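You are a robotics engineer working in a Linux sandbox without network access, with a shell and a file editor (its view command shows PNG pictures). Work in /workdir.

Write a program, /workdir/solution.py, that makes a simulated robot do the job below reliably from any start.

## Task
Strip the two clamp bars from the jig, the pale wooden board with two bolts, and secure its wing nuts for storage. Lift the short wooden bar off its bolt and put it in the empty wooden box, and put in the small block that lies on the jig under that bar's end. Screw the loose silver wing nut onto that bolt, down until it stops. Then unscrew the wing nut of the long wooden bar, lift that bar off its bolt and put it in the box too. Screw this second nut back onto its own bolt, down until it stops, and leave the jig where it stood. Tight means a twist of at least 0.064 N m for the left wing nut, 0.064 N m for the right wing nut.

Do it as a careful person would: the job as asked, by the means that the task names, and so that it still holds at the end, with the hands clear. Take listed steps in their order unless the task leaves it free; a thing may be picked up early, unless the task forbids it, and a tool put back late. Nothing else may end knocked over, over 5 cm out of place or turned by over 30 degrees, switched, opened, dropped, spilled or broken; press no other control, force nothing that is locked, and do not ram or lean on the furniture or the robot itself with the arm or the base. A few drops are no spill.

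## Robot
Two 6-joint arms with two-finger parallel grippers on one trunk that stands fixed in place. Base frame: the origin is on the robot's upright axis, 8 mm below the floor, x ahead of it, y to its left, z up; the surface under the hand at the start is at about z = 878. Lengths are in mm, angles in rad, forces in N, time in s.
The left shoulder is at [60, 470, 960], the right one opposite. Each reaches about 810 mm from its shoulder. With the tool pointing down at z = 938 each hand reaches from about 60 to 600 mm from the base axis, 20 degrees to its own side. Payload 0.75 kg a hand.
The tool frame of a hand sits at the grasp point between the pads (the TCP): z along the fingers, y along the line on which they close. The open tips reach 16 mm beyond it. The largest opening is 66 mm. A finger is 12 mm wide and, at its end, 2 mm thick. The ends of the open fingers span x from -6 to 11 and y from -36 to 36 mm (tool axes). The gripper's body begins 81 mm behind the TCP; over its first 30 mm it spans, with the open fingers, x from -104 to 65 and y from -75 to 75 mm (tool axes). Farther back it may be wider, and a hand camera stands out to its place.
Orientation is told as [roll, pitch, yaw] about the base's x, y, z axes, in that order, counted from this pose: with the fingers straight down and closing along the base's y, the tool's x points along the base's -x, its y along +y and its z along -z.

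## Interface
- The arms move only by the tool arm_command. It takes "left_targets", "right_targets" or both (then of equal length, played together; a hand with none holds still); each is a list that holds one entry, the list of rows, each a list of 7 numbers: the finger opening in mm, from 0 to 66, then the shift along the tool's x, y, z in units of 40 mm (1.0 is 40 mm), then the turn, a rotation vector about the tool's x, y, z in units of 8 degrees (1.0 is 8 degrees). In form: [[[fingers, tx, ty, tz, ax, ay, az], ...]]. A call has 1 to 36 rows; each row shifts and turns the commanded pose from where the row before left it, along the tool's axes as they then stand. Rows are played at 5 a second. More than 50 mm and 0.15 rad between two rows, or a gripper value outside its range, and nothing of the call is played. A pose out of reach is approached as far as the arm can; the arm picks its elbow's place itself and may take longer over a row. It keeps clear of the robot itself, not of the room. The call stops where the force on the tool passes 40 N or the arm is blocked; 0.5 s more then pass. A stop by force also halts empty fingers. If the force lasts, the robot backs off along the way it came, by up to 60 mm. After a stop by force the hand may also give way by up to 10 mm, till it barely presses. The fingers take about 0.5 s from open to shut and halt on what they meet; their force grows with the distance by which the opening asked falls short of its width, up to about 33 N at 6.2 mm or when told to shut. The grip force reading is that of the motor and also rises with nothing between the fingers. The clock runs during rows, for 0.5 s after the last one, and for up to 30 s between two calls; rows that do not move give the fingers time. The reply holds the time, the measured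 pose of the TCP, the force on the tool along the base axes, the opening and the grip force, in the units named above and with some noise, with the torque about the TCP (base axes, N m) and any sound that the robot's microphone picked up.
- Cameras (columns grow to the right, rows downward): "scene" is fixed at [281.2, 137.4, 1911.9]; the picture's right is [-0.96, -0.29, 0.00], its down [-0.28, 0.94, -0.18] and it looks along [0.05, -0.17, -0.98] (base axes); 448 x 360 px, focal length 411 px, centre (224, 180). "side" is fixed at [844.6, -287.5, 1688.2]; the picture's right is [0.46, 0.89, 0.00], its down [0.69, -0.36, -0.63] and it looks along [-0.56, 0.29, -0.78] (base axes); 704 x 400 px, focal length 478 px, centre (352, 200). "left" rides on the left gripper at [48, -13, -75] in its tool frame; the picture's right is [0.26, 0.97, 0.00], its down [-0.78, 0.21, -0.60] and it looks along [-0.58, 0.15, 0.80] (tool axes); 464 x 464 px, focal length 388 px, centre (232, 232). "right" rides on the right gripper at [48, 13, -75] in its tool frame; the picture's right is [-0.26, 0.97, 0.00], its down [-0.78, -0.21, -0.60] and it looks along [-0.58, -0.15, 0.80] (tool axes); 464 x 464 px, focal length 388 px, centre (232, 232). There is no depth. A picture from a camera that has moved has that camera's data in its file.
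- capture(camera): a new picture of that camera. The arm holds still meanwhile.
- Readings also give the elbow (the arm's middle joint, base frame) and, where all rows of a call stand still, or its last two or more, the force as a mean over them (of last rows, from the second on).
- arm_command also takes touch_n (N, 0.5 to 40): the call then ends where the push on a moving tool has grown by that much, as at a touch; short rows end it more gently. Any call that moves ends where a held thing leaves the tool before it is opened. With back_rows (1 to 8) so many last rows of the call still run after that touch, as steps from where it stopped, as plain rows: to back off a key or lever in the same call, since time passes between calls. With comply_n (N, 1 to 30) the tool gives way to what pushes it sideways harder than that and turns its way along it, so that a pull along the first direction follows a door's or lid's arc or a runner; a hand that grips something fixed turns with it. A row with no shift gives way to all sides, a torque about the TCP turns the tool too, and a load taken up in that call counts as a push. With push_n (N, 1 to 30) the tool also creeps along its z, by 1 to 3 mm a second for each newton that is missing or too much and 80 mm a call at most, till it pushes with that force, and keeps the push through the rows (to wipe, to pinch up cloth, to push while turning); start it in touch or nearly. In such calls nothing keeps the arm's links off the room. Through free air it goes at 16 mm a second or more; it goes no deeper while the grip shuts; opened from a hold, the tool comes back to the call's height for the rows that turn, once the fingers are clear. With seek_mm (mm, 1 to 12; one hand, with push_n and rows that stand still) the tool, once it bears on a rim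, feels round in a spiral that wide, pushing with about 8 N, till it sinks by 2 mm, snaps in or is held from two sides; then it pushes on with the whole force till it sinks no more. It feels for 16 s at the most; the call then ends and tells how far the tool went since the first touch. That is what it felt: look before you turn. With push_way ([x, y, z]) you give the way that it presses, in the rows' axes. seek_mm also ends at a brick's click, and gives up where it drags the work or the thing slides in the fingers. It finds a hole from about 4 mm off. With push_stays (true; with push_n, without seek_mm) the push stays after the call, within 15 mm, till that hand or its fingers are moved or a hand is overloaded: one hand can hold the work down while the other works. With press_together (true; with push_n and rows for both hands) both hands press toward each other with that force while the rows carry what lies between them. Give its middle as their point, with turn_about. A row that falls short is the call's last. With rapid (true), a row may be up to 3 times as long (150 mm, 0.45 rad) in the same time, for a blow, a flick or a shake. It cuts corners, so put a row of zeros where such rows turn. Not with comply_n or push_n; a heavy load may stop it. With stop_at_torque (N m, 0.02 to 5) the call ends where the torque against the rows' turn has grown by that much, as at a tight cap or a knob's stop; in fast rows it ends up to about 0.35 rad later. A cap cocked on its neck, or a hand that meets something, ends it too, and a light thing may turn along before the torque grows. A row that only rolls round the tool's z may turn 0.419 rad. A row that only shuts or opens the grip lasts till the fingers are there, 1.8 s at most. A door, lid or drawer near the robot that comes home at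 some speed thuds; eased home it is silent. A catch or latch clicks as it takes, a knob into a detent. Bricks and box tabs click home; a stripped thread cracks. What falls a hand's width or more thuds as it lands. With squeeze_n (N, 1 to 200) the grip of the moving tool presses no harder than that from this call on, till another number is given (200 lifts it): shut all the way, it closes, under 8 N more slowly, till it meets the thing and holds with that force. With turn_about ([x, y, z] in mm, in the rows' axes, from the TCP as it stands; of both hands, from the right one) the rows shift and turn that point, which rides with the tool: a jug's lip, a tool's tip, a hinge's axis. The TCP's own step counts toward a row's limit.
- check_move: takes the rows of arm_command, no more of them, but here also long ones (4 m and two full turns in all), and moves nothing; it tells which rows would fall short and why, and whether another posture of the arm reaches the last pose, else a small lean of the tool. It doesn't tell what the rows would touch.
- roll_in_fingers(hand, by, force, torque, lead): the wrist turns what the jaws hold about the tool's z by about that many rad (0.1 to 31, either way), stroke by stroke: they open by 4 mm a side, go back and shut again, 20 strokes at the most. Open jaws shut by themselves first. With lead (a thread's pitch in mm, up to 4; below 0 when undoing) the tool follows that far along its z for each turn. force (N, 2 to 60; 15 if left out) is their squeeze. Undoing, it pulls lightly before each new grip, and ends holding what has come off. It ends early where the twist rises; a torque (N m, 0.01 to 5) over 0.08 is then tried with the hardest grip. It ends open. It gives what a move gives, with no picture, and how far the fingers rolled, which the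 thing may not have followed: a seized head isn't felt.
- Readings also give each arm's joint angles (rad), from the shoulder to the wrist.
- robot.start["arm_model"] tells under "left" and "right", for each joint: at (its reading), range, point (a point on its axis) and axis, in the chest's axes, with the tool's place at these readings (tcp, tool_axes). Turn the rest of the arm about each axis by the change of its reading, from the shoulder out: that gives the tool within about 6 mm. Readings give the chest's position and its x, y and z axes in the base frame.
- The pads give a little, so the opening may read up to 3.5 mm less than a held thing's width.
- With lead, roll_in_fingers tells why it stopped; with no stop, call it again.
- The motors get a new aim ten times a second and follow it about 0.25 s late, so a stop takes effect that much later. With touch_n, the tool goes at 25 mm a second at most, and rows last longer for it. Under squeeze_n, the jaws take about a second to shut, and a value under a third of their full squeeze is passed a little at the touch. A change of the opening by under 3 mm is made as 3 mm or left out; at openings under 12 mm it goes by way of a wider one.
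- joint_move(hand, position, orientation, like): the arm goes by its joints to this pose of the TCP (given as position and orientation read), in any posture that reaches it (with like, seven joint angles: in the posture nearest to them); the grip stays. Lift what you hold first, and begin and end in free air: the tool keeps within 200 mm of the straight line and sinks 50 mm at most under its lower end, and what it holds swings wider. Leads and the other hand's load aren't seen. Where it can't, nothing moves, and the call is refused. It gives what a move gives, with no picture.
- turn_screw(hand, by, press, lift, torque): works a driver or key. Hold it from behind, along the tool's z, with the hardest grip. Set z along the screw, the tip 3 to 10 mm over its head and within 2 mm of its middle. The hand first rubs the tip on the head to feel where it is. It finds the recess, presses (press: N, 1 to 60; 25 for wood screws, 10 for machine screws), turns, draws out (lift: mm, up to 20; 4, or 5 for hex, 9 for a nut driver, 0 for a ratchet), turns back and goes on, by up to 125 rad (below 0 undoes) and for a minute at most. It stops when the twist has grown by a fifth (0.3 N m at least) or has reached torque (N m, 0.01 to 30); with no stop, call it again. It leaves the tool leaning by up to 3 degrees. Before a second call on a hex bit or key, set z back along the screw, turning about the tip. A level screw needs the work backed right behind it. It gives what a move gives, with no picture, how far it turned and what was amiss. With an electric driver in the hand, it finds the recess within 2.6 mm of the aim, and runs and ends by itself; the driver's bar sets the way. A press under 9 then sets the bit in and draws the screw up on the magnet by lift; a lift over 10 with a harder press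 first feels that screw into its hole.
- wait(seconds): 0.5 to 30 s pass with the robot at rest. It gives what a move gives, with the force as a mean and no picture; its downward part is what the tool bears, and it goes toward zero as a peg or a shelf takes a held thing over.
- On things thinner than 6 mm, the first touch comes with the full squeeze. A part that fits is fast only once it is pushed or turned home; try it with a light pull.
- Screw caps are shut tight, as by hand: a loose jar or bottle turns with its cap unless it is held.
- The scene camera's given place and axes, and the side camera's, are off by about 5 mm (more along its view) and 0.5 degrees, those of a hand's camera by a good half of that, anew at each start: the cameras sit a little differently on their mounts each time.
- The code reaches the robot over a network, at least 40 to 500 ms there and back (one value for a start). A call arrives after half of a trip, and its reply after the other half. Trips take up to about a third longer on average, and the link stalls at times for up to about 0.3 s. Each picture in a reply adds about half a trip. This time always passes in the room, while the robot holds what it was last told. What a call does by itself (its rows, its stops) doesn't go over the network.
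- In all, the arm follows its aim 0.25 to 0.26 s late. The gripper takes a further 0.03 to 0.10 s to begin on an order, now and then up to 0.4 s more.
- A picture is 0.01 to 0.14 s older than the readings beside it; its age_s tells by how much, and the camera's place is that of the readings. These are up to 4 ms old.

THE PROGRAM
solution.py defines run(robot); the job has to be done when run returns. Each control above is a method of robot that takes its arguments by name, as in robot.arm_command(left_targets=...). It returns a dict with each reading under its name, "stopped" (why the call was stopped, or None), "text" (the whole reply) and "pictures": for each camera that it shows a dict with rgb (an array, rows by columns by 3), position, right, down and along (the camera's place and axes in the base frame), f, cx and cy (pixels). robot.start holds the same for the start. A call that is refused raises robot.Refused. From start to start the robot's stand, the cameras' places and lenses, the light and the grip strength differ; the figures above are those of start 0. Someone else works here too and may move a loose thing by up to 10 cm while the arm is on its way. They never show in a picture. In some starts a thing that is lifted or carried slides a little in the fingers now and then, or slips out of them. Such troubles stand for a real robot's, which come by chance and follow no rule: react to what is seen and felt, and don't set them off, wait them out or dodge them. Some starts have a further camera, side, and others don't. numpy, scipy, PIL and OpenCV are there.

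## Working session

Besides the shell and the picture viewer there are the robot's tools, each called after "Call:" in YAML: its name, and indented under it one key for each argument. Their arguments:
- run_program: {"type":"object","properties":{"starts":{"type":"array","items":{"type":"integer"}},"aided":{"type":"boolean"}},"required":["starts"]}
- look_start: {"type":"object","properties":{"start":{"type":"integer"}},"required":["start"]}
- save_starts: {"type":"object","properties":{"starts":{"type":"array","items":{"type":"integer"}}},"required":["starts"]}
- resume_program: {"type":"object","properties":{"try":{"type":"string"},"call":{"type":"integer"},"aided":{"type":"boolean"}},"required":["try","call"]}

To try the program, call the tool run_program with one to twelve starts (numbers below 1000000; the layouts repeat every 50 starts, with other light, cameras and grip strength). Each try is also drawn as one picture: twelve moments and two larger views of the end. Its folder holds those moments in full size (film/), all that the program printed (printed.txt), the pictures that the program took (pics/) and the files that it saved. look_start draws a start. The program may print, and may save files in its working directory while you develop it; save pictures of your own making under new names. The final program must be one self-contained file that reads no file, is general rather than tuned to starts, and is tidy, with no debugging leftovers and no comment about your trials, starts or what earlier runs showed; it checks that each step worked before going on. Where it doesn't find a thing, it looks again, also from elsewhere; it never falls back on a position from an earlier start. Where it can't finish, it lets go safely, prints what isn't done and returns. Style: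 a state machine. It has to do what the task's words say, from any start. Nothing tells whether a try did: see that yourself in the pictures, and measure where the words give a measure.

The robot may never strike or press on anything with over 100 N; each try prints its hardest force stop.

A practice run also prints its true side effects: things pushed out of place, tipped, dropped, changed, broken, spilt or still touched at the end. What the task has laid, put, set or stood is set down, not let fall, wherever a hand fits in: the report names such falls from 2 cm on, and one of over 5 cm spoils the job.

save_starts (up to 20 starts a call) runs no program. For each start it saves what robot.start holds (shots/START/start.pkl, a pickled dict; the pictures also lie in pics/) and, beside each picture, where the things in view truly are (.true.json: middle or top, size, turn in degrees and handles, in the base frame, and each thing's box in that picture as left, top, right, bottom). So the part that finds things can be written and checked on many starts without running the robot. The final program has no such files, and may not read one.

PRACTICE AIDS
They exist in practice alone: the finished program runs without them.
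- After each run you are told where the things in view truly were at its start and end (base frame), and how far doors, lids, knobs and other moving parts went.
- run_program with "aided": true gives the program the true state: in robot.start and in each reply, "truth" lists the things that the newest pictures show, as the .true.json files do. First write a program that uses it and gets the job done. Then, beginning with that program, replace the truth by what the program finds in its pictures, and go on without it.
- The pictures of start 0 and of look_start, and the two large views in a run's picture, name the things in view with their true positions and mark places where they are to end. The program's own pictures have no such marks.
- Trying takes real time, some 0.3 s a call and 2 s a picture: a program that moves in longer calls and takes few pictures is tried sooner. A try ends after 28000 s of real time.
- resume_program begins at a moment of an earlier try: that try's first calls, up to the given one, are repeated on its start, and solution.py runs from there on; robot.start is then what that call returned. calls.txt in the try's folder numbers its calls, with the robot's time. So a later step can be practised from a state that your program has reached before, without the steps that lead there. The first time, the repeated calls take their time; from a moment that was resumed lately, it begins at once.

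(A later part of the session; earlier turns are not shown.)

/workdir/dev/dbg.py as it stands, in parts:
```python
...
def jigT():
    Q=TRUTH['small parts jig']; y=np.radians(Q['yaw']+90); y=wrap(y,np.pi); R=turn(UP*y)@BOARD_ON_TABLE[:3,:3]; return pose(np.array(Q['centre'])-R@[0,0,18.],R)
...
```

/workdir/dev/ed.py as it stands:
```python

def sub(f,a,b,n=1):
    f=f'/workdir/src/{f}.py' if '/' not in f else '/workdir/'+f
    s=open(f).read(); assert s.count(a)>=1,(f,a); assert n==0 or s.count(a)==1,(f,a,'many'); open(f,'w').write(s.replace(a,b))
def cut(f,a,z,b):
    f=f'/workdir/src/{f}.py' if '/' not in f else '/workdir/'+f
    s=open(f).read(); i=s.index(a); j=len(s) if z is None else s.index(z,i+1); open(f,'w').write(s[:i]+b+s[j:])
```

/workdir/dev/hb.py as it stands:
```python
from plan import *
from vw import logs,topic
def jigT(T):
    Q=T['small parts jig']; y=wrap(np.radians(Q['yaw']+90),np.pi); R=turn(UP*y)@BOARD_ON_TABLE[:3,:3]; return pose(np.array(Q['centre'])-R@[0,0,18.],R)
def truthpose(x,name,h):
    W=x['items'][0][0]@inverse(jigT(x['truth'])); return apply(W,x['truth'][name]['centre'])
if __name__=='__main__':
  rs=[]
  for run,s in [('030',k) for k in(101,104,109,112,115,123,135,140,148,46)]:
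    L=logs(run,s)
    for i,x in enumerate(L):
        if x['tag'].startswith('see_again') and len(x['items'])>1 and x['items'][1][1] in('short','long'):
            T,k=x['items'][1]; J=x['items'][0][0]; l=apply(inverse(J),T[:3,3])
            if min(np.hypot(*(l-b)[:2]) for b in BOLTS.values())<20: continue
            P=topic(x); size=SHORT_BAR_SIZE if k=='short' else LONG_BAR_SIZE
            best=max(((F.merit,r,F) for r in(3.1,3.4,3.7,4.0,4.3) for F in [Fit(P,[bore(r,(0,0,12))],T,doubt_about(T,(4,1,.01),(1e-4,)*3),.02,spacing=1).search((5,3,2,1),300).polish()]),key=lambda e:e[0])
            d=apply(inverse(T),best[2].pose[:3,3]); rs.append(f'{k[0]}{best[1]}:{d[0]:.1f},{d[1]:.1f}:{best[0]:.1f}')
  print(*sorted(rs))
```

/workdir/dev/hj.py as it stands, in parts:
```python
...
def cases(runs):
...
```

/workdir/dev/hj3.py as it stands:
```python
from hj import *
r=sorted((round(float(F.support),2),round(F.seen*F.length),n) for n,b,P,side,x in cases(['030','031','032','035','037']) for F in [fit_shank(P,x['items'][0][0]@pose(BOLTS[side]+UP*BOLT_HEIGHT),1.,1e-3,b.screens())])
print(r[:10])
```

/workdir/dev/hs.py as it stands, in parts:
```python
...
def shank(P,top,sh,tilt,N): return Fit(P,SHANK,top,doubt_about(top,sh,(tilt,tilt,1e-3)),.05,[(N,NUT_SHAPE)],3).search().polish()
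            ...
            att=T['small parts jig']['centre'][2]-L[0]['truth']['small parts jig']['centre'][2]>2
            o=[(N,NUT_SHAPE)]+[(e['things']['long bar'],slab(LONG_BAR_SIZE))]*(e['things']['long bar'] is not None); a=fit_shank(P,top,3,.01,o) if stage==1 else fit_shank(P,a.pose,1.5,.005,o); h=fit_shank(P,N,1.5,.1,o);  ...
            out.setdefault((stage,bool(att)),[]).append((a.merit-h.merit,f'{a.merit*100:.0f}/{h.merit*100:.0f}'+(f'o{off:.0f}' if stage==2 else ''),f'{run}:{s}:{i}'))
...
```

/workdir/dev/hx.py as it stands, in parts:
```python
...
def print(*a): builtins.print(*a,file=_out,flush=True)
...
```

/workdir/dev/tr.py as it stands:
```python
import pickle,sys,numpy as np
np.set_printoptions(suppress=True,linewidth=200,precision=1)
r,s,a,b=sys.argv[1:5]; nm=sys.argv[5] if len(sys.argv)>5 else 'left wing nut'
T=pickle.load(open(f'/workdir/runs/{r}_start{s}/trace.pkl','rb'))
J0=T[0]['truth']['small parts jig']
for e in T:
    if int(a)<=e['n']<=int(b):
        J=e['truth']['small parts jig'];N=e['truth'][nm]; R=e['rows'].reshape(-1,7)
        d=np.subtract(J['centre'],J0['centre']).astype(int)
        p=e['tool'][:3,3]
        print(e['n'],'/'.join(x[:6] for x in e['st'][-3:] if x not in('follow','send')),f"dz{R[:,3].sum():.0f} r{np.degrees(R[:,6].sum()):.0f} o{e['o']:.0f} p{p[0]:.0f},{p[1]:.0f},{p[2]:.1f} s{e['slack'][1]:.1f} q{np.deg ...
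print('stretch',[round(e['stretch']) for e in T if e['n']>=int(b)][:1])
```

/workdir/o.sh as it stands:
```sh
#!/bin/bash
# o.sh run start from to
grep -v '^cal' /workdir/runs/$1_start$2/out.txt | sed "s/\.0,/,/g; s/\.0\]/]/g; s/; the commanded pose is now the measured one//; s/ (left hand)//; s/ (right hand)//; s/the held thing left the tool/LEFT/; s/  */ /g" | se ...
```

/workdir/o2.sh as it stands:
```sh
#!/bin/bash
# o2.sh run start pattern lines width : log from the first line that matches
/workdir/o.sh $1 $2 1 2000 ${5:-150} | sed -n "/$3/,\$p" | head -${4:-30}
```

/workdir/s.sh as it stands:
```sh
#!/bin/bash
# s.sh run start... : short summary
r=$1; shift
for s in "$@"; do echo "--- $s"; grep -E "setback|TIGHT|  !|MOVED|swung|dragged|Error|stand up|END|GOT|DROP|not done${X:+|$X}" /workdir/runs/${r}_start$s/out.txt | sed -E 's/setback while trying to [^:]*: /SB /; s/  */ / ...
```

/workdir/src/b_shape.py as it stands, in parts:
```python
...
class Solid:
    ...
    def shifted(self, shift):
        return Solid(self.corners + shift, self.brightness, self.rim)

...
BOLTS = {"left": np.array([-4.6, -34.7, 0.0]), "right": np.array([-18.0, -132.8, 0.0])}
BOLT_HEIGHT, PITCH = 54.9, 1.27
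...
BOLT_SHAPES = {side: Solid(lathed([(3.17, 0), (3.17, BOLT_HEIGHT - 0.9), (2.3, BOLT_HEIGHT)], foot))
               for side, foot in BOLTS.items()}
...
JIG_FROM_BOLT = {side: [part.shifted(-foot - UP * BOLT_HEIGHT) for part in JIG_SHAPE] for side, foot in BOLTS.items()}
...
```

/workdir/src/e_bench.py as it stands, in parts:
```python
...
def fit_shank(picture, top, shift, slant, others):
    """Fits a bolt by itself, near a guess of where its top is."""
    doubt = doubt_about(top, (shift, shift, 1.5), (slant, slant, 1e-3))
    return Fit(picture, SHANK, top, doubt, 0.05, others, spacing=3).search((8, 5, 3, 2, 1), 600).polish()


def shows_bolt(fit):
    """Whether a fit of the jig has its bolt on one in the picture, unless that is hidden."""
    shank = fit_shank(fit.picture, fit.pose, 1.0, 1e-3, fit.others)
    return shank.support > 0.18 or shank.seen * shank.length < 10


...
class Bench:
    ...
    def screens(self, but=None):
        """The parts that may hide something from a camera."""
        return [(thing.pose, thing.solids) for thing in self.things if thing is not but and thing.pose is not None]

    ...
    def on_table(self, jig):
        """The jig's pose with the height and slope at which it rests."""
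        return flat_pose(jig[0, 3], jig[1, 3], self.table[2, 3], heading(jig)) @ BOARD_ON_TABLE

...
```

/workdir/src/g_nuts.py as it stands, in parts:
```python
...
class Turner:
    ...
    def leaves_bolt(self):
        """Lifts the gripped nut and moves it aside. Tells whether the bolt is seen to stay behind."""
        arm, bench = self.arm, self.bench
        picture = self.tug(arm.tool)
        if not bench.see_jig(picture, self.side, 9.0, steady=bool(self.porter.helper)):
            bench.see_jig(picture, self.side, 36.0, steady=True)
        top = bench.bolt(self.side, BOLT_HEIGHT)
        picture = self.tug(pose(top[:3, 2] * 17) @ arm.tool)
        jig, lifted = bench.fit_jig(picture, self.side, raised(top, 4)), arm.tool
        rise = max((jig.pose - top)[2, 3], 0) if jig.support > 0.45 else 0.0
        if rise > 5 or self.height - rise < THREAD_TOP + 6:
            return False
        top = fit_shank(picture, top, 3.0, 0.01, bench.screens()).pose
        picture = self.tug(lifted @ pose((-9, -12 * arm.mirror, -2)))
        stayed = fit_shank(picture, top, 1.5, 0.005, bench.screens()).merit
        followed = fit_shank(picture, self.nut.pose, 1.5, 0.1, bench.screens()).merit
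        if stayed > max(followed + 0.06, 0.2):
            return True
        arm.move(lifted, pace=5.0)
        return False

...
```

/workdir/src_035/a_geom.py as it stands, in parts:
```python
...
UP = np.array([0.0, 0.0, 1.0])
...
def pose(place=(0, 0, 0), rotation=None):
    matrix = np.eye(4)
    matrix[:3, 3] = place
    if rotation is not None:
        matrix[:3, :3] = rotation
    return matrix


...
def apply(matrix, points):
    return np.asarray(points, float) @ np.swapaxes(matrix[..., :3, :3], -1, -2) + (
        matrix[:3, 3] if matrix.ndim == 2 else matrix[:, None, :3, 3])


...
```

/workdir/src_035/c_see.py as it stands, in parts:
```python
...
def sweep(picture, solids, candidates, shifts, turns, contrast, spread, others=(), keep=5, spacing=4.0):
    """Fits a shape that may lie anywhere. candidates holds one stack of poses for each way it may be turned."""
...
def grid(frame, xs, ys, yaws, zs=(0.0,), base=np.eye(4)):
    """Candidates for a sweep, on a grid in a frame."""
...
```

```bash
cd /workdir/dev; sed -i 's/fit_shank(fit.picture, fit.pose, 1.0,/fit_shank(fit.picture, fit.pose, 0.4,/' ../src/e_bench.py; sed -i 's/fit_shank(picture, top, 1.5, 0.005/fit_shank(picture, top, 1.0, 0.005/' ../src/g_nuts.py; sed -i 's/,1.,1e-3,/,.4,1e-3,/' hj3.py; sed -i 's/a.pose,1.5,/a.pose,1.,/' hs.py; python hj3.py & python hs.py; wait; cd ..; ./mkx.sh dev/dbg.py; python -c "import solution"
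```

```text
[(0.06, 45, '035:313:44'), (0.09, 26, '035:308:43'), (0.09, 44, '035:313:42'), (0.12, 41, '030:148:33'), (0.13, 46, '035:313:36'), (0.17, 34, '030:135:42'), (0.23, 28, '032:205:90'), (0.23, 40, '037:325:46'), (0.25, 30, '032:205:96'), (0.28, 39, '035:319:36')]
(2, False) 16 30/22o9@032:205:94 39/27o12@035:319:48 48/32o7@037:325:38 55/36o10@035:324:60 56/35o10 59/37o9 53/30o9 51/28o12 53/30o11 58/29o10 53/24o12 55/18o12 47/0o12 52/0o13 53/0o12 56/0o14
(2, True) 5 24/23o10@035:308:83 42/48o3@030:123:65 42/52o2@030:123:64 22/32o10@031:210:78 5/41o6
```

Call:
run_program:
  starts: [325,322]
  aided: true

```text
start 325: the program ran to its end; ended at 1957 s after 1186 calls; force stops 0; side effects: none; picture: runs/038_start325/film.png
truly, at the start (base frame, mm): short hold-down bar middle [356.0, -11.0, 901.0], turned -33.0 degrees; kit box top [390.0, -208.0, 872.0], turned -92.0 degrees; heel block middle [370.0, -37.0, 891.0], turned -61.0 degrees; small parts jig middle [376.0, 122.0, 902.0], turned -92.0 degrees; long hold-down bar middle [367.0, 90.0, 889.0], turned -38.0 degrees; left wing nut middle [369.0, 88.0, 918.0], turned -92.0 degrees; right wing nut middle [263.0, -105.0, 875.0], turned -92.0 degrees; kit box middle [390.0, -208.0, 897.0], turned -92.0 degrees; pine offcut middle [529.0, -280.0, 877.0], turned -127.0 degrees; pine offcut middle [537.0, -327.0, 874.0], turned -10.0 degrees; pine offcut middle [531.0, -368.0, 882.0], turned 135.0 degrees
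truly, at the end (base frame, mm): short hold-down bar middle [391.0, -239.0, 878.0], turned 75.0 degrees; kit box top [384.0, -204.0, 872.0], turned -91.0 degrees; heel block middle [341.0, -127.0, 879.0], turned -180.0 degrees; small parts jig middle [373.0, 120.0, 902.0], turned -92.0 degrees; long hold-down bar middle [361.0, -177.0, 878.0], turned -108.0 degrees; kit box middle [384.0, -204.0, 897.0], turned -91.0 degrees; pine offcut middle [531.0, -368.0, 882.0], turned 135.0 degrees; pine offcut middle [537.0, -327.0, 874.0], turned -10.0 degrees; left wing nut middle [366.0, 86.0, 918.0], turned 37.0 degrees; pine offcut middle [529.0, -280.0, 877.0], turned -127.0 degrees; sanding block middle [531.0, -552.0, 882.0], turned -84.0 degrees; right wing nut middle [349.0, -12.0, 917.0], turned -142.0 degrees

start 322: the program ran to its end; ended at 2167 s after 1228 calls; force stops 0; side effects: none; picture: runs/038_start322/film.png
truly, at the start (base frame, mm): short hold-down bar middle [388.0, 37.0, 911.0], turned -27.0 degrees; kit box top [441.0, -155.0, 882.0], turned -86.0 degrees; heel block middle [404.0, 13.0, 900.0], turned -55.0 degrees; small parts jig middle [394.0, 172.0, 911.0], turned -86.0 degrees; long hold-down bar middle [388.0, 139.0, 898.0], turned -32.0 degrees; left wing nut middle [390.0, 137.0, 927.0], turned -86.0 degrees; right wing nut middle [304.0, -65.0, 885.0], turned -86.0 degrees; kit box middle [441.0, -155.0, 907.0], turned -86.0 degrees; pine offcut middle [588.0, -213.0, 886.0], turned -121.0 degrees; pine offcut middle [600.0, -259.0, 884.0], turned -4.0 degrees
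truly, at the end (base frame, mm): short hold-down bar middle [454.0, -197.0, 888.0], turned -100.0 degrees; kit box top [441.0, -155.0, 882.0], turned -85.0 degrees; heel block middle [388.0, -103.0, 889.0], turned -85.0 degrees; small parts jig middle [393.0, 173.0, 911.0], turned -86.0 degrees; long hold-down bar middle [418.0, -139.0, 888.0], turned 80.0 degrees; left wing nut middle [389.0, 138.0, 927.0], turned 51.0 degrees; kit box middle [441.0, -155.0, 907.0], turned -85.0 degrees; right wing nut middle [382.0, 40.0, 926.0], turned 162.0 degrees; pine offcut middle [592.0, -302.0, 886.0], turned -129.0 degrees; pine offcut middle [600.0, -259.0, 884.0], turned -4.0 degrees; pine offcut middle [588.0, -213.0, 886.0], turned -121.0 degrees; sanding block middle [617.0, -483.0, 892.0], turned -78.0 degrees
```

```bash
cd /workdir; X='RAKED|MAKESHIFT|free|jig NO' N=50 W=130 ./s.sh 038 325 322; cd dev; cat > hj3.py <<'E'
from hj import *
R={.55:[],.7:[],.85:[]}
for n,b,P,side,x in cases(['030','031','032','035','037','038']):
    for k in R: F=fit_shank(P,x['items'][0][0]@pose(BOLTS[side]+UP*BOLT_HEIGHT),k,1e-3,b.screens()); R[k].append((round(float(F.merit),2),round(float(F.support),2),n))
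for k,r in R.items(): print(k,*[f'm{a} s{b} {n[1:]};' for a,b,n in sorted(r)[:7]]); print('  ',*[f's{b} {n[1:]};' for a,b,n in sorted(r,key=lambda e:e[1])[:7]])
E
python hj3.py
```

```text
--- 325
free True 37 m0.071 s0.73 -0.5 [38 0.49] [39 0.47] [40 0.36] nut 61.4 T68 r249 t21 0,1,0 y0 t5
SB the right wing nut sits askew in the hand
free False 52 m0.084 s0.96 18.0 nut 71.1 T62 r249 t6 -5,-1,10 y-1 t6
TIGHT 518/859 T27 r310 t5 h26.7 n50 -1 3 8 9 15 18
free True 68 m0.154 s0.95 -0.4 [69 0.56] [70 0.53] [71 0.00] nut 74.9 T73 r341 t6 8,-1,0 y-3 t5
free False 90 m0.056 s0.77 10.4 nut 66.1 T50 r26 t7 5,0,15 y-2 t7
TIGHT 1168/1918 T26 r130 t5 h26.6 n51 2 4 12 12 20 14
1181/1948 swung 6 -3,-2,0 y0 t5
END 1186/1957 -3,-2,0 y0 t5
--- 322
free False 44 m0.052 s0.52 14.7 nut 69.6 T60 r132 t5 -1,-8,9 y1 t5
TIGHT 466/828 T27 r247 t5 h26.7 n56 1 6 7 13 15 14
free False 60 m0.112 s0.80 14.9 nut 63.4 T52 r152 t6 -12,2,12 y6 t6
free True 63 m0.142 s0.90 -0.4 [64 0.45] [65 0.53] [66 0.00] nut 72.9 T75 r335 t5 -6,2,0 y4 t5
2 SB the left wing nut sits askew in the hand
free False 97 m0.059 s0.67 10.2 nut 62.9 T51 r18 t6 -12,3,12 y6 t6
TIGHT 1196/2108 T26 r137 t5 h26.2 n50 6 6 1 12 16 16
1209/2138 swung -3 6,4,0 y0 t5
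1223/2158 dragged l l [-7. -4.] -1,1,0 y0 t5
END 1228/2166 -1,1,0 y0 t5
0.55 m-0.07 s0.03 35:313:44; m-0.04 s0.0 35:313:36; m-0.04 s0.11 35:313:42; m0.22 s0.63 30:115:34; m0.23 s0.71 30:115:36; m0.24 s0.61 35:319:34; m0.25 s0.61 30:135:40;
   s0.0 35:313:36; s0.03 35:313:44; s0.11 35:313:42; s0.29 32:205:106; s0.3 31:214:94; s0.31 38:325:34; s0.34 31:220:42;
0.7 m-0.06 s0.05 35:313:44; m-0.03 s0.11 35:313:42; m0.02 s0.05 35:313:36; m0.2 s0.32 31:223:88; m0.22 s0.65 30:115:34; m0.24 s0.7 30:115:36; m0.26 s0.61 30:135:40;
   s0.05 35:313:36; s0.05 35:313:44; s0.11 35:313:42; s0.14 31:220:78; s0.25 30:140:81; s0.32 31:214:94; s0.32 31:223:88;
0.85 m-0.06 s0.02 35:313:44; m-0.03 s0.1 35:313:42; m0.09 s0.13 35:313:36; m0.23 s0.68 30:115:34; m0.23 s0.73 30:115:36; m0.24 s0.42 31:223:88; m0.25 s0.62 30:115:39;
   s0.02 35:313:44; s0.1 35:313:42; s0.13 35:313:36; s0.22 31:214:92; s0.32 31:214:86; s0.34 31:214:94; s0.34 31:220:42;
```

```bash
cd /workdir/dev; python - <<'E'
from ed import *
sub('e_bench','fit.pose, 0.4, 1e-3','fit.pose, 0.6, 1e-3')
sub('e_bench','shank.support > 0.18 or','shank.merit > 0.1 * shank.seen or')
E
python vw.py 3 1 038:325:36,39,40; python tr.py 038 325 128 150 'right wing nut'; cd ..; ./o2.sh 038 322 'screw_down left' 34 120
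```

```text
128 lower/trim dz-0 r-0 o28 p352,-31,968.9 s0.4 q38.26 f1 J1,3,0 y1 t5 N342,-8,948 t5
129 lower/trim dz0 r-0 o28 p352,-31,969.1 s0.3 q38.22 f-4 J1,3,0 y1 t5 N342,-8,949 t5
130 lower/move dz17 r0 o28 p353,-30,963.6 s0.4 q38.63 f8 J1,3,0 y1 t5 N343,-7,943 t6
131 lower/move dz3 r-0 o28 p354,-30,963.6 s1.0 q38.65 f2 J1,3,0 y1 t5 N343,-6,943 t6
132 lower/move dz3 r-0 o28 p353,-29,961.7 s1.0 q38.69 f14 J1,3,0 y1 t5 N343,-6,942 t12
133 put_on/lower/ease dz-6 r0 o28 p353,-29,961.8 s1.0 q38.69 f10 J1,3,0 y1 t5 N343,-6,942 t12
134 attemp/screw_/put_on dz3 r314 o24 p353,-32,953.5 s0.4 q38.64 f8 J0,2,0 y0 t5 N343,-9,942 t22
136 tug/move dz-34 r-0 o24 p352,-30,968.8 s0.4 q38.67 f-9 J0,2,0 y0 t5 N342,-8,957 t22
138 tug/move dz1 r0 o24 p361,-44,970.6 s-1.0 q37.14 f-3 J0,1,0 y0 t5 N351,-21,959 t21
141 line_u/move dz10 r-313 o24 p358,-30,979.5 s-1.0 q39.42 f-2 J0,1,0 y0 t5 N348,-8,968 t21
142 line_u/settle dz4 r-0 o24 p358,-31,978.6 s1.0 q39.55 f3 J0,1,0 y0 t5 N347,-9,967 t21
144 unbrac/move dz-98 r-1 o0 p306,244,982.8 s1.0 q-10.54 f-11 J0,1,0 y0 t5 N348,-9,967 t21
145 unbrac/move dz-130 r-64 o0 p290,344,1118.3 s-1.0 q-20.47 f-10 J0,1,0 y0 t5 N348,-9,967 t21
146 go/move dz-5 r90 o24 p349,-16,979.3 s0.9 q42.85 f-8 J0,1,0 y0 t5 N337,6,968 t16
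148 go/move dz62 r-1 o24 p346,-16,918.6 s1.0 q42.80 f5 J0,1,0 y0 t5 N333,7,907 t16
149 put/settle dz-4 r0 o24 p349,-15,918.9 s1.0 q42.92 f-0 J0,1,0 y0 t5 N336,8,907 t16
150 lower/move dz21 r-0 o24 p349,-14,905.5 s0.9 q43.14 f13 J0,1,0 y0 t5 N335,8,894 t16
stretch [561]
== 806/1440 real 1506 cpu 140 screw_down left
 77 jig m0.23 s0.94 v0.33 (-6,1,-0.1 y3) jig -7,1,0 y4 t5
 78 again left wing nut m0.41 s0.68 v1.00 e1,-1,0 t5
 79 again left wing nut m0.43 s0.66 v1.00 e0,-1,1 t5
822/1465 picked left wing nut l 0.0 28.2 [ 0.2 0. 21.3] jig -7,1,0 y4 t5
829/1486 brace ('right', array([-2.4, -1.5, 14.8]), array([ -73.1, -160.9, 0.3])) jig -7,1,0 y4 t5
 80 jig m0.15 s0.87 v0.22 (-7,1,-0.8 y3) jig -7,1,0 y4 t5
 81 held m0.39 s0.47 v0.87 [-0.3 -1.2 25. ] 1 e0,0,-2 t15
setback while trying to screw the second nut back down: the left wing nut sits askew in the hand
 82 held m0.37 s0.59 v0.86 [ 0.2 -1.8 23.4] 2 e-0,-0,1 t5
843/1512 released; fell 1.0 believed -0.0 e1,0,-1 t5 jig -7,1,0 y4 t5
== 843/1512 real 1569 cpu 144 screw_down left
 83 jig m0.24 s0.93 v0.33 (-6,1,0.1 y3) jig -7,1,0 y4 t5
 84 again left wing nut m0.34 s0.55 v1.00 e0,0,1 t5
 85 again left wing nut m0.38 s0.61 v1.00 e0,1,1 t5
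857/1532 picked left wing nut l 0.0 28.2 [ 0.4 0. 20.5] jig -7,1,0 y4 t5
863/1551 brace ('right', array([-1.5, 1.2, 14.6]), array([ -71.3, -158.8, 0.5])) jig -7,2,0 y4 t5
 86 jig m0.16 s0.90 v0.22 (-7,1,-1.0 y3) jig -7,2,0 y4 t5
 87 held m0.41 s0.58 v0.88 [ 0.4 1.3 22.6] -2 e-1,0,-1 t4
setback while trying to screw the second nut back down: the left wing nut sits askew in the hand
 88 held m0.39 s0.60 v0.88 [ 0.6 1.5 21.9] -1 e-0,0,0 t9
875/1576 released; fell 1.0 believed -0.0 e-0,0,-1 t5 jig -7,1,0 y4 t5
== 875/1576 real 1623 cpu 147 screw_down left
 89 jig m0.23 s0.94 v0.33 (-6,1,-0.1 y3) jig -7,1,0 y4 t5
 90 again left wing nut m0.36 s0.56 v1.00 e1,0,0 t5
 91 again left wing nut m0.43 s0.66 v1.00 e-0,0,1 t5
889/1596 picked left wing nut l 0.0 28.2 [ 0.2 0. 18.6] jig -7,1,0 y4 t5
896/1616 brace ('right', array([-1.6, -0.8, 15.5]), array([ -71.6, -160.2, 0.4])) jig -7,2,0 y4 t5
 92 jig m0.16 s0.92 v0.22 (-7,1,-0.9 y3) jig -7,2,0 y4 t5
 93 held m0.46 s0.65 v0.87 [-0. -0.1 19.5] 0 e0,0,-1 t5
 94 jig m0.15 s0.89 v0.20 (-7,1,-0.8 y3) jig -7,2,0 y4 t5
 95 held m0.47 s0.71 v0.88 [-0.1 -0.1 19.6] 1 e1,0,-0 t5
 96 jig m0.06 s0.77 v0.10 (-6,-0,-0.2 y3) jig -7,2,0 y4 t5
 free False 97 m0.059 s0.67 10.2 nut 62.9 T51 r18 t6 jig -12,3,12 y6 t6
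```

View /tmp/a.png

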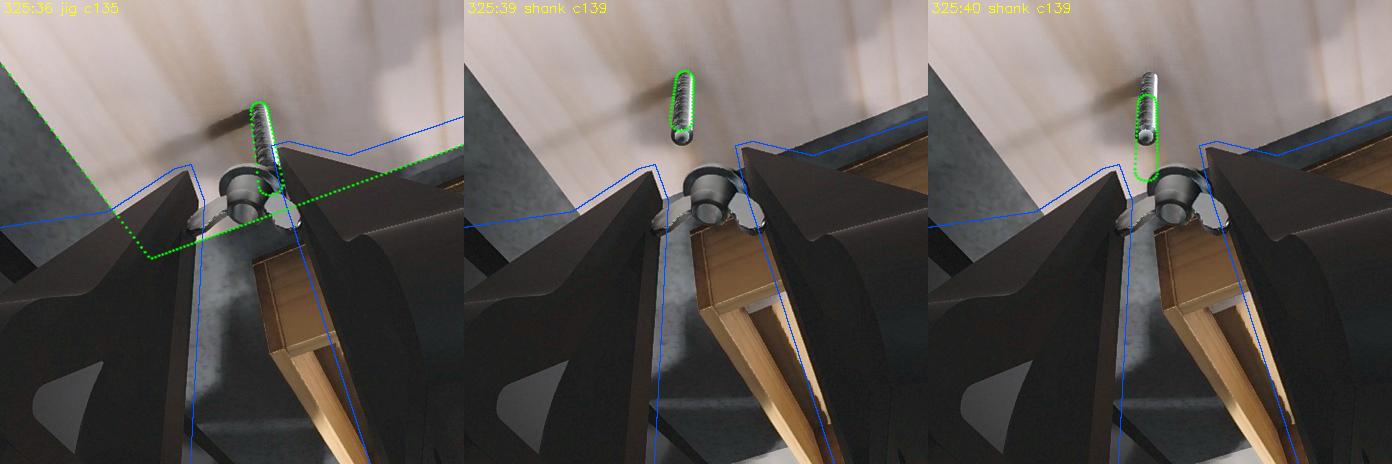

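```bash
cd /workdir; ./o2.sh 038 325 '^ 31 ' 26 130; cd dev; python vw.py 3 1 038:325:33,35,48,50 037:325:33,35; python tr.py 038 325 119 128 'right wing nut'
```

```text
 31 again right wing nut m0.44 s0.63 v1.00 e-3,2,1 t0
111/232 picked right wing nut r 0.0 28.1 [ 0.3 0. 19.8] jig 1,3,0 y1 t5
117/250 brace ('left', array([-0.6, -1.8, 18.3]), array([-75.6, 138.5, -3.9])) jig 1,3,0 y1 t5
 32 jig m0.13 s0.80 v0.20 (-0,1,0.2 y0) jig 1,3,0 y1 t5
 33 held m0.43 s0.67 v0.85 [ 0.8 0.2 18.5] 0 e-0,-1,3 t5
 34 jig m0.12 s0.84 v0.18 (-7,1,-0.1 y0) jig 1,3,0 y1 t5
 35 held m0.43 s0.66 v0.85 [ 0.8 0.2 18.5] -0 e0,-1,3 t5
 36 jig m0.08 s0.83 v0.13 (1,-0,1.8 y-0) jig 0,2,0 y0 t5
 free True 37 m0.071 s0.73 -0.5 [38 0.49] [39 0.47] [40 0.36] nut 61.4 T68 r249 t21 jig 0,1,0 y0 t5
 41 jig m0.12 s0.88 v0.19 (-0,0,1.1 y-0) jig 0,1,0 y0 t5
 42 held m0.28 s0.41 v0.79 [-1.5 1.6 13.6] 3 e-0,-2,-1 t21
setback while trying to screw the loose nut down: the right wing nut sits askew in the hand
 43 held m0.26 s0.43 v0.79 [-0.8 2. 12.2] 4 e1,-1,-0 t16
154/312 released; fell 5.0 believed -0.0 e4,2,1 t4 jig -2,-1,0 y0 t5
== 154/312 real 368 cpu 63 screw_down right
 44 jig m0.38 s0.95 v0.54 (-4,-0,1.1 y-0) jig -2,-1,0 y0 t5
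 45 again right wing nut m0.48 s0.72 v1.00 e-1,-0,1 t5
 46 again right wing nut m0.55 s0.80 v1.00 e1,-1,2 t5
171/338 picked right wing nut r 0.0 28.1 [ 0.8 0. 18.8] jig -2,-1,0 y0 t5
178/354 brace ('left', array([ 2. , -1.1, 19. ]), array([-76.2, 138.4, -2.1])) jig -2,-1,0 y0 t5
 47 jig m0.13 s0.83 v0.20 (-3,-2,0.1 y-0) jig -2,-1,0 y0 t5
 48 held m0.42 s0.68 v0.85 [ 1.6 0.3 18.8] -0 e0,-1,2 t6
 49 jig m0.12 s0.85 v0.18 (-3,-2,-0.4 y-1) jig -2,-1,0 y0 t5
 50 held m0.42 s0.71 v0.85 [ 1.6 0.3 18.9] -0 e1,-1,3 t6
 51 jig m0.09 s0.89 v0.13 (-1,-2,1.0 y-1) jig -2,0,0 y0 t5
 free False 52 m0.084 s0.96 18.0 nut 71.1 T62 r249 t6 jig -5,-1,10 y-1 t6
120 lower/move dz10 r0 o28 p360,-31,968.5 s-1.0 q39.47 f4 J1,3,0 y1 t5 N350,-9,948 t5
121 line_u/lower/ease dz5 r-0 o28 p360,-32,967.3 s-0.7 q39.42 f5 J1,3,0 y1 t5 N350,-9,947 t5
122 lower/trim dz-0 r-0 o28 p359,-31,967.6 s-0.3 q39.47 f-7 J1,3,0 y1 t5 N349,-8,947 t5
123 lower/trim dz0 r-0 o28 p359,-30,967.6 s-0.3 q39.39 f1 J1,3,0 y1 t5 N349,-7,947 t5
125 lower/move dz-8 r-1 o28 p353,-29,972.9 s-0.3 q38.32 f-0 J1,3,0 y1 t5 N343,-6,952 t5
126 lower/move dz22 r-0 o28 p352,-32,968.9 s-0.6 q38.23 f-4 J1,3,0 y1 t5 N342,-9,948 t5
127 line_u/lower/ease dz-6 r0 o28 p351,-32,968.9 s1.0 q38.20 f4 J1,3,0 y1 t5 N342,-9,948 t5
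128 lower/trim dz-0 r-0 o28 p352,-31,968.9 s0.4 q38.26 f1 J1,3,0 y1 t5 N342,-8,948 t5
stretch [568]
```

View /tmp/a.png

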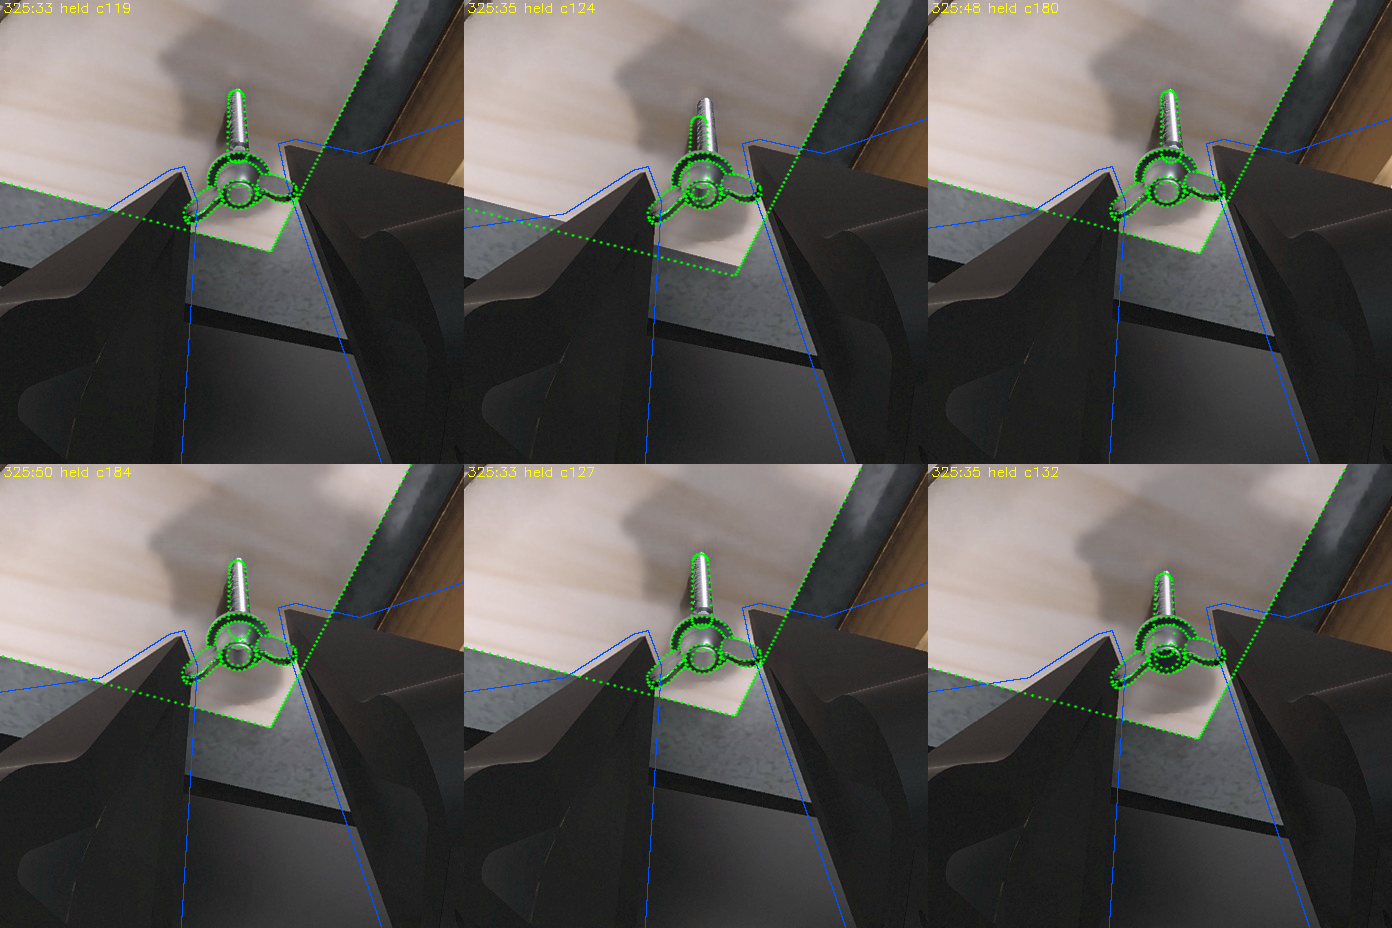

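```bash
cd /workdir/dev; sed -i 's/fit_shank(picture, self.nut.pose, 1.5,/fit_shank(picture, self.nut.pose, 1.0,/' ../src/g_nuts.py; cat > hj4.py <<'E'
from hj import *
A=[]
for name,b,P,side,x in cases(sys.argv[1:]):
    T=x['truth']; tr=np.array(T[side+' wing nut']['centre'])-apply(jigT(T),BOLTS[side]+UP*BOLT_HEIGHT)
    if T[side+' wing nut']['tilt']>9 or '35:313' in name: continue
    top=b.on_table(b.jig)@pose(BOLTS[side]+UP*BOLT_HEIGHT); steps=np.arange(-9,9.1,3.); row=[]; txt=[]
    for w in (1,3):
        so=JIG_FROM_BOLT[side]+[BOLT_SHAPES[side].shifted(-BOLTS[side]-UP*BOLT_HEIGHT)]*(w-1)
        Fs=sweep(P,so,grid(pose(top[:3,3]),steps,steps,np.arange(-.3,.31,.03),base=pose(rotation=top[:3,:3])),(1.5,1.5,.7),(.003,.003,.02),.05,3,b.screens(),keep=4)
        S=[fit_shank(P,F.pose,.6,1e-3,F.others) for F in Fs]; E=[np.hypot(*(b.nuts[side].middle-F.pose[:3,3]-tr)[:2]) for F in Fs]
        for k in (0,.05,.15): row.append(E[np.argmax([F.merit+k*s.merit for F,s in zip(Fs,S)])])
        bad=[F.merit for F,e in zip(Fs,E) if e>4]; good=[F.merit for F,e in zip(Fs,E) if e<=4]
        row.append(max(bad,default=0)/max(good,default=1e-3)); row.append(Fs[0].support)
        txt.append(' '.join(f'{F.merit:.3f}/{s.merit:.2f}/e{e:.0f}' for F,s,e in zip(Fs,S,E)))
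    A.append(row)
    if max(row[:3]+row[5:8])>3 or max(row[3],row[8])>.9: print(name,' | '.join(txt))
A=np.array(A); np.set_printoptions(precision=2,suppress=True); print(len(A),A.mean(0),A.max(0),A.min(0)[[4,9]])
E
python hj4.py 030 031 > /tmp/1.txt & python hj4.py 032 035 037 038; wait; cat /tmp/1.txt
```

```text
032:205:88 0.136/0.35/e2 0.134/0.46/e1 0.122/0.43/e8 0.095/0.47/e4 | 0.165/0.46/e0 0.165/0.45/e0 0.127/0.02/e8 0.109/0.51/e5
032:205:90 0.135/0.34/e1 0.126/0.02/e7 0.103/0.21/e6 0.100/0.37/e4 | 0.159/0.35/e1 0.132/0.11/e7 0.116/0.21/e6 0.111/0.37/e4
032:205:96 0.130/0.41/e1 0.121/0.07/e6 0.093/0.41/e4 0.093/0.22/e6 | 0.162/0.39/e0 0.124/0.13/e7 0.106/0.40/e4 0.100/0.40/e1
032:205:98 0.137/0.44/e0 0.124/0.44/e7 0.098/0.47/e4 0.086/0.32/e5 | 0.166/0.44/e0 0.131/0.36/e7 0.112/0.47/e4 0.103/0.44/e0
032:205:104 0.135/0.39/e0 0.135/0.41/e1 0.123/0.30/e8 0.095/0.42/e6 | 0.164/0.38/e1 0.163/0.42/e1 0.128/0.42/e6 0.128/0.14/e9
032:205:106 0.137/0.43/e1 0.127/0.34/e8 0.107/0.42/e7 0.102/0.42/e4 | 0.162/0.40/e1 0.131/0.06/e8 0.111/0.44/e6 0.097/0.40/e1
032:233:73 0.130/0.40/e1 0.123/0.32/e3 0.122/0.27/e4 0.112/0.49/e4 | 0.161/0.44/e3 0.151/0.39/e1 0.131/0.27/e4 0.125/0.10/e7
032:233:75 0.131/0.47/e1 0.123/0.43/e3 0.122/0.38/e4 0.115/0.48/e4 | 0.159/0.46/e2 0.156/0.48/e3 0.129/0.38/e4 0.127/0.46/e3
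035:306:83 0.157/0.51/e3 0.157/0.50/e2 0.152/0.37/e1 0.133/0.56/e6 | 0.193/0.51/e1 0.185/0.42/e1 0.183/0.54/e6 0.098/0.56/e6
035:306:85 0.149/0.44/e1 0.138/0.35/e4 0.129/0.51/e5 0.110/0.48/e4 | 0.175/0.50/e5 0.175/0.44/e1 0.153/0.50/e5 0.089/0.48/e2
035:321:79 0.167/0.55/e1 0.150/0.40/e4 0.110/0.44/e5 0.105/0.24/e6 | 0.204/0.57/e1 0.204/0.56/e1 0.167/0.44/e3 0.150/0.58/e1
035:321:81 0.155/0.50/e1 0.141/0.37/e4 0.108/0.26/e5 0.101/0.18/e6 | 0.185/0.50/e2 0.147/0.37/e4 0.130/0.55/e1 0.127/0.24/e5
035:324:85 0.115/0.42/e1 0.105/0.33/e4 0.089/0.06/e5 0.084/0.42/e4 | 0.142/0.42/e1 0.115/0.34/e4 0.101/0.03/e4 0.096/0.46/e1
037:313:81 0.141/0.48/e0 0.140/0.49/e0 0.127/0.32/e6 0.086/0.23/e7 | 0.172/0.46/e0 0.163/0.51/e2 0.137/0.33/e6 0.079/0.42/e1
037:313:83 0.133/0.45/e0 0.122/0.31/e6 0.115/0.46/e4 0.090/0.06/e5 | 0.160/0.47/e0 0.126/0.30/e6 0.100/0.21/e5 0.075/0.40/e1
037:319:100 0.138/0.46/e1 0.125/0.29/e5 0.119/0.46/e5 0.114/0.33/e3 | 0.165/0.44/e1 0.157/0.50/e3 0.132/0.30/e5 0.116/0.47/e5
037:325:32 0.130/0.36/e3 0.129/0.39/e3 0.083/0.29/e11 0.068/0.46/e4 | 0.150/0.35/e2 0.123/0.38/e4 0.109/0.32/e10 0.077/0.38/e3
038:322:86 0.156/0.48/e1 0.145/0.34/e6 0.106/0.28/e6 0.105/0.21/e7 | 0.182/0.51/e1 0.149/0.34/e6 0.123/0.28/e6 0.109/0.49/e1
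038:322:92 0.159/0.48/e1 0.143/0.38/e5 0.104/0.27/e5 0.102/0.17/e7 | 0.188/0.51/e1 0.152/0.38/e5 0.108/0.50/e1 0.084/0.47/e2
038:322:94 0.146/0.40/e1 0.136/0.31/e5 0.106/0.20/e6 0.105/0.27/e5 | 0.165/0.40/e1 0.141/0.31/e5 0.120/0.25/e5 0.086/0.40/e1
038:325:34 0.124/0.39/e3 0.124/0.39/e2 0.121/0.40/e4 0.080/0.38/e10 | 0.151/0.38/e2 0.148/0.39/e2 0.109/0.42/e4 0.106/0.38/e10
038:325:47 0.135/0.37/e2 0.131/0.36/e3 0.079/0.36/e13 0.053/0.36/e3 | 0.164/0.37/e3 0.156/0.37/e3 0.105/0.37/e13 0.068/0.38/e3
038:325:87 0.147/0.43/e0 0.140/0.41/e2 0.134/0.33/e7 0.100/0.20/e5 | 0.173/0.43/e0 0.157/0.39/e2 0.134/0.31/e2 0.109/0.18/e5
55 [1.23 1.19 1.18 0.75 0.85 1.2  1.2  1.24 0.65 0.8 ] [3.19 3.19 3.19 0.98 0.96 5.01 5.01 5.01 1.   0.96] [0.69 0.62]
030:101:73 0.105/0.35/e2 0.098/0.29/e4 0.085/0.41/e6 0.058/0.23/e5 | 0.129/0.39/e2 0.108/0.29/e4 0.093/0.36/e5 0.073/0.23/e4
030:104:88 0.156/0.52/e1 0.156/0.55/e1 0.142/0.39/e5 0.108/0.36/e6 | 0.184/0.53/e1 0.154/0.40/e6 0.124/0.37/e6 0.107/0.55/e1
030:104:90 0.151/0.52/e1 0.136/0.40/e7 0.106/0.45/e6 0.100/0.23/e7 | 0.180/0.51/e1 0.140/0.40/e7 0.119/0.43/e6 0.114/0.54/e1
030:109:76 0.143/0.33/e0 0.133/0.35/e5 0.129/0.46/e4 0.100/0.00/e5 | 0.163/0.35/e1 0.136/0.34/e5 0.125/0.42/e3 0.112/0.02/e5
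030:112:73 0.148/0.51/e1 0.136/0.40/e5 0.106/0.52/e6 0.091/0.18/e7 | 0.184/0.57/e2 0.182/0.51/e1 0.180/0.51/e1 0.100/0.54/e7
030:112:75 0.136/0.38/e1 0.136/0.46/e3 0.128/0.36/e4 0.080/0.21/e5 | 0.160/0.46/e3 0.159/0.38/e1 0.136/0.36/e4 0.094/0.05/e4
030:123:94 0.092/0.32/e2 0.092/0.35/e5 0.078/0.16/e8 0.062/0.23/e4 | 0.121/0.35/e1 0.108/0.33/e4 0.088/0.16/e8 0.080/0.49/e8
030:123:96 0.083/0.35/e1 0.076/0.32/e5 0.067/0.27/e5 0.058/0.32/e4 | 0.109/0.37/e1 0.090/0.33/e5 0.076/0.23/e5 0.070/0.28/e4
030:123:105 0.093/0.39/e1 0.086/0.34/e4 0.075/0.13/e7 0.062/0.30/e5 | 0.115/0.38/e1 0.101/0.34/e4 0.084/0.30/e7 0.080/0.52/e8
030:123:107 0.082/0.34/e0 0.077/0.34/e4 0.064/0.07/e6 0.059/0.27/e5 | 0.104/0.34/e1 0.092/0.32/e4 0.072/0.07/e6 0.066/0.21/e6
030:135:97 0.060/0.28/e1 0.057/0.22/e5 0.046/0.31/e8 0.040/0.39/e6 | 0.085/0.29/e1 0.079/0.22/e5 0.070/0.42/e7 0.057/0.39/e7
030:135:99 0.053/0.31/e1 0.049/0.35/e6 0.049/0.20/e6 0.040/0.34/e7 | 0.078/0.35/e1 0.067/0.20/e6 0.049/0.28/e11 0.042/0.30/e1
030:140:79 0.126/0.44/e1 0.123/0.53/e3 0.113/0.31/e5 0.102/0.54/e4 | 0.159/0.47/e1 0.159/0.47/e1 0.124/0.33/e5 0.117/0.52/e7
030:148:67 0.148/0.50/e1 0.146/0.53/e2 0.135/0.38/e5 0.083/0.22/e5 | 0.182/0.51/e1 0.177/0.55/e2 0.143/0.34/e5 0.067/0.41/e1
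030:148:69 0.139/0.46/e0 0.127/0.34/e5 0.123/0.51/e5 0.088/0.23/e5 | 0.161/0.39/e1 0.133/0.33/e5 0.100/0.23/e5 0.077/0.38/e1
031:210:75 0.127/0.43/e1 0.115/0.27/e4 0.092/0.17/e6 0.080/0.22/e4 | 0.159/0.37/e1 0.122/0.27/e4 0.102/0.15/e6 0.073/0.46/e9
031:220:78 0.079/0.43/e1 0.074/0.19/e5 0.073/0.22/e4 0.071/0.35/e6 | 0.102/0.36/e1 0.091/0.19/e5 0.089/0.35/e5 0.046/0.30/e0
031:223:88 0.061/0.25/e0 0.058/0.17/e6 0.053/0.36/e5 0.042/0.11/e7 | 0.081/0.21/e0 0.076/0.19/e5 0.074/0.35/e4 0.052/0.27/e6
031:233:107 0.125/0.43/e1 0.115/0.45/e5 0.088/0.11/e6 0.082/0.07/e5 | 0.151/0.44/e1 0.150/0.44/e1 0.121/0.46/e5 0.095/0.13/e6
67 [0.87 1.   1.2  0.73 0.81 0.91 0.91 1.08 0.64 0.76] [2.57 4.75 5.66 1.   0.93 3.23 3.23 7.15 0.94 0.92] [0.61 0.58]
```

```bash
cd /workdir && ls && wc -l src/*.py && cat mkx.sh s.sh o2.sh && ls dev
```

```text
dev
mkx.sh
o.sh
o2.sh
out.txt
pics
runs
s.sh
shots
solution.py
src
src_029
src_031
src_035
start0
    81 src/a_geom.py
   187 src/b_shape.py
   220 src/c_see.py
   343 src/d_arm.py
   320 src/e_bench.py
   481 src/f_move.py
   260 src/g_nuts.py
   184 src/h_job.py
  2076 total
#!/bin/bash
cd /workdir; cat src/[a-z]_*[a-z].py dev/hx.py "$@" > solution.py
#!/bin/bash
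# s.sh run start... : short summary
r=$1; shift
for s in "$@"; do echo "--- $s"; grep -E "setback|TIGHT|  !|MOVED|swung|dragged|Error|stand up|END|GOT|DROP|not done${X:+|$X}" /workdir/runs/${r}_start$s/out.txt | sed -E 's/setback while trying to [^:]*: /SB /; s/  */ /g; s/; the commanded.*//; s/ \(the readings.*//; s/the held thing left the tool/LEFT/; s/the force on the tool passed its limit/FORCE/; s/(h[0-9.]+) [-0-9 ]*\| ([0-9]+) ([-0-9]+ ){6}/\1 n\2 /; s/ jig / /; s/stopped in row//' | uniq -c | sed -E 's/^ *1 //; s/^ +//' | cut -c1-${W:-110} | head -${N:-22}; done
#!/bin/bash
# o2.sh run start pattern lines width : log from the first line that matches
/workdir/o.sh $1 $2 1 2000 ${5:-150} | sed -n "/$3/,\$p" | head -${4:-30}
an.py
ba.py
base0.py
base1.py
br.py
chk.py
cnt.py
data.py
dbg.py
e1.py
e2.py
e3.py
e4.py
e5.py
e6.py
e7.py
ed.py
eng.py
f1.py
fingers.pkl
h1.py
hb.py
hb2.py
hb3.py
hc.py
hj.py
hj2.py
hj3.py
hj4.py
hn.py
hs.py
hx.py
jigfit.pkl
jumps.py
kin.py
lag.py
ld.py
m1.py
m2.py
m3.py
m4.py
m5.py
m6.py
m7.py
m8.py
m9.py
mont.py
n1.py
n2.py
n3.py
nutfit.pkl
p1.py
p2.py
p3.py
p4.py
p5.py
p6.py
p7.py
plan.py
reach.py
reach2.py
summ.py
t1.py
t2.py
tr.py
vis0.py
vw.py
x0.py
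x1.py
x10.py
x2.py
x3.py
x4.py
x5.py
x6.py
x7.py
x8.py
x9.py
```

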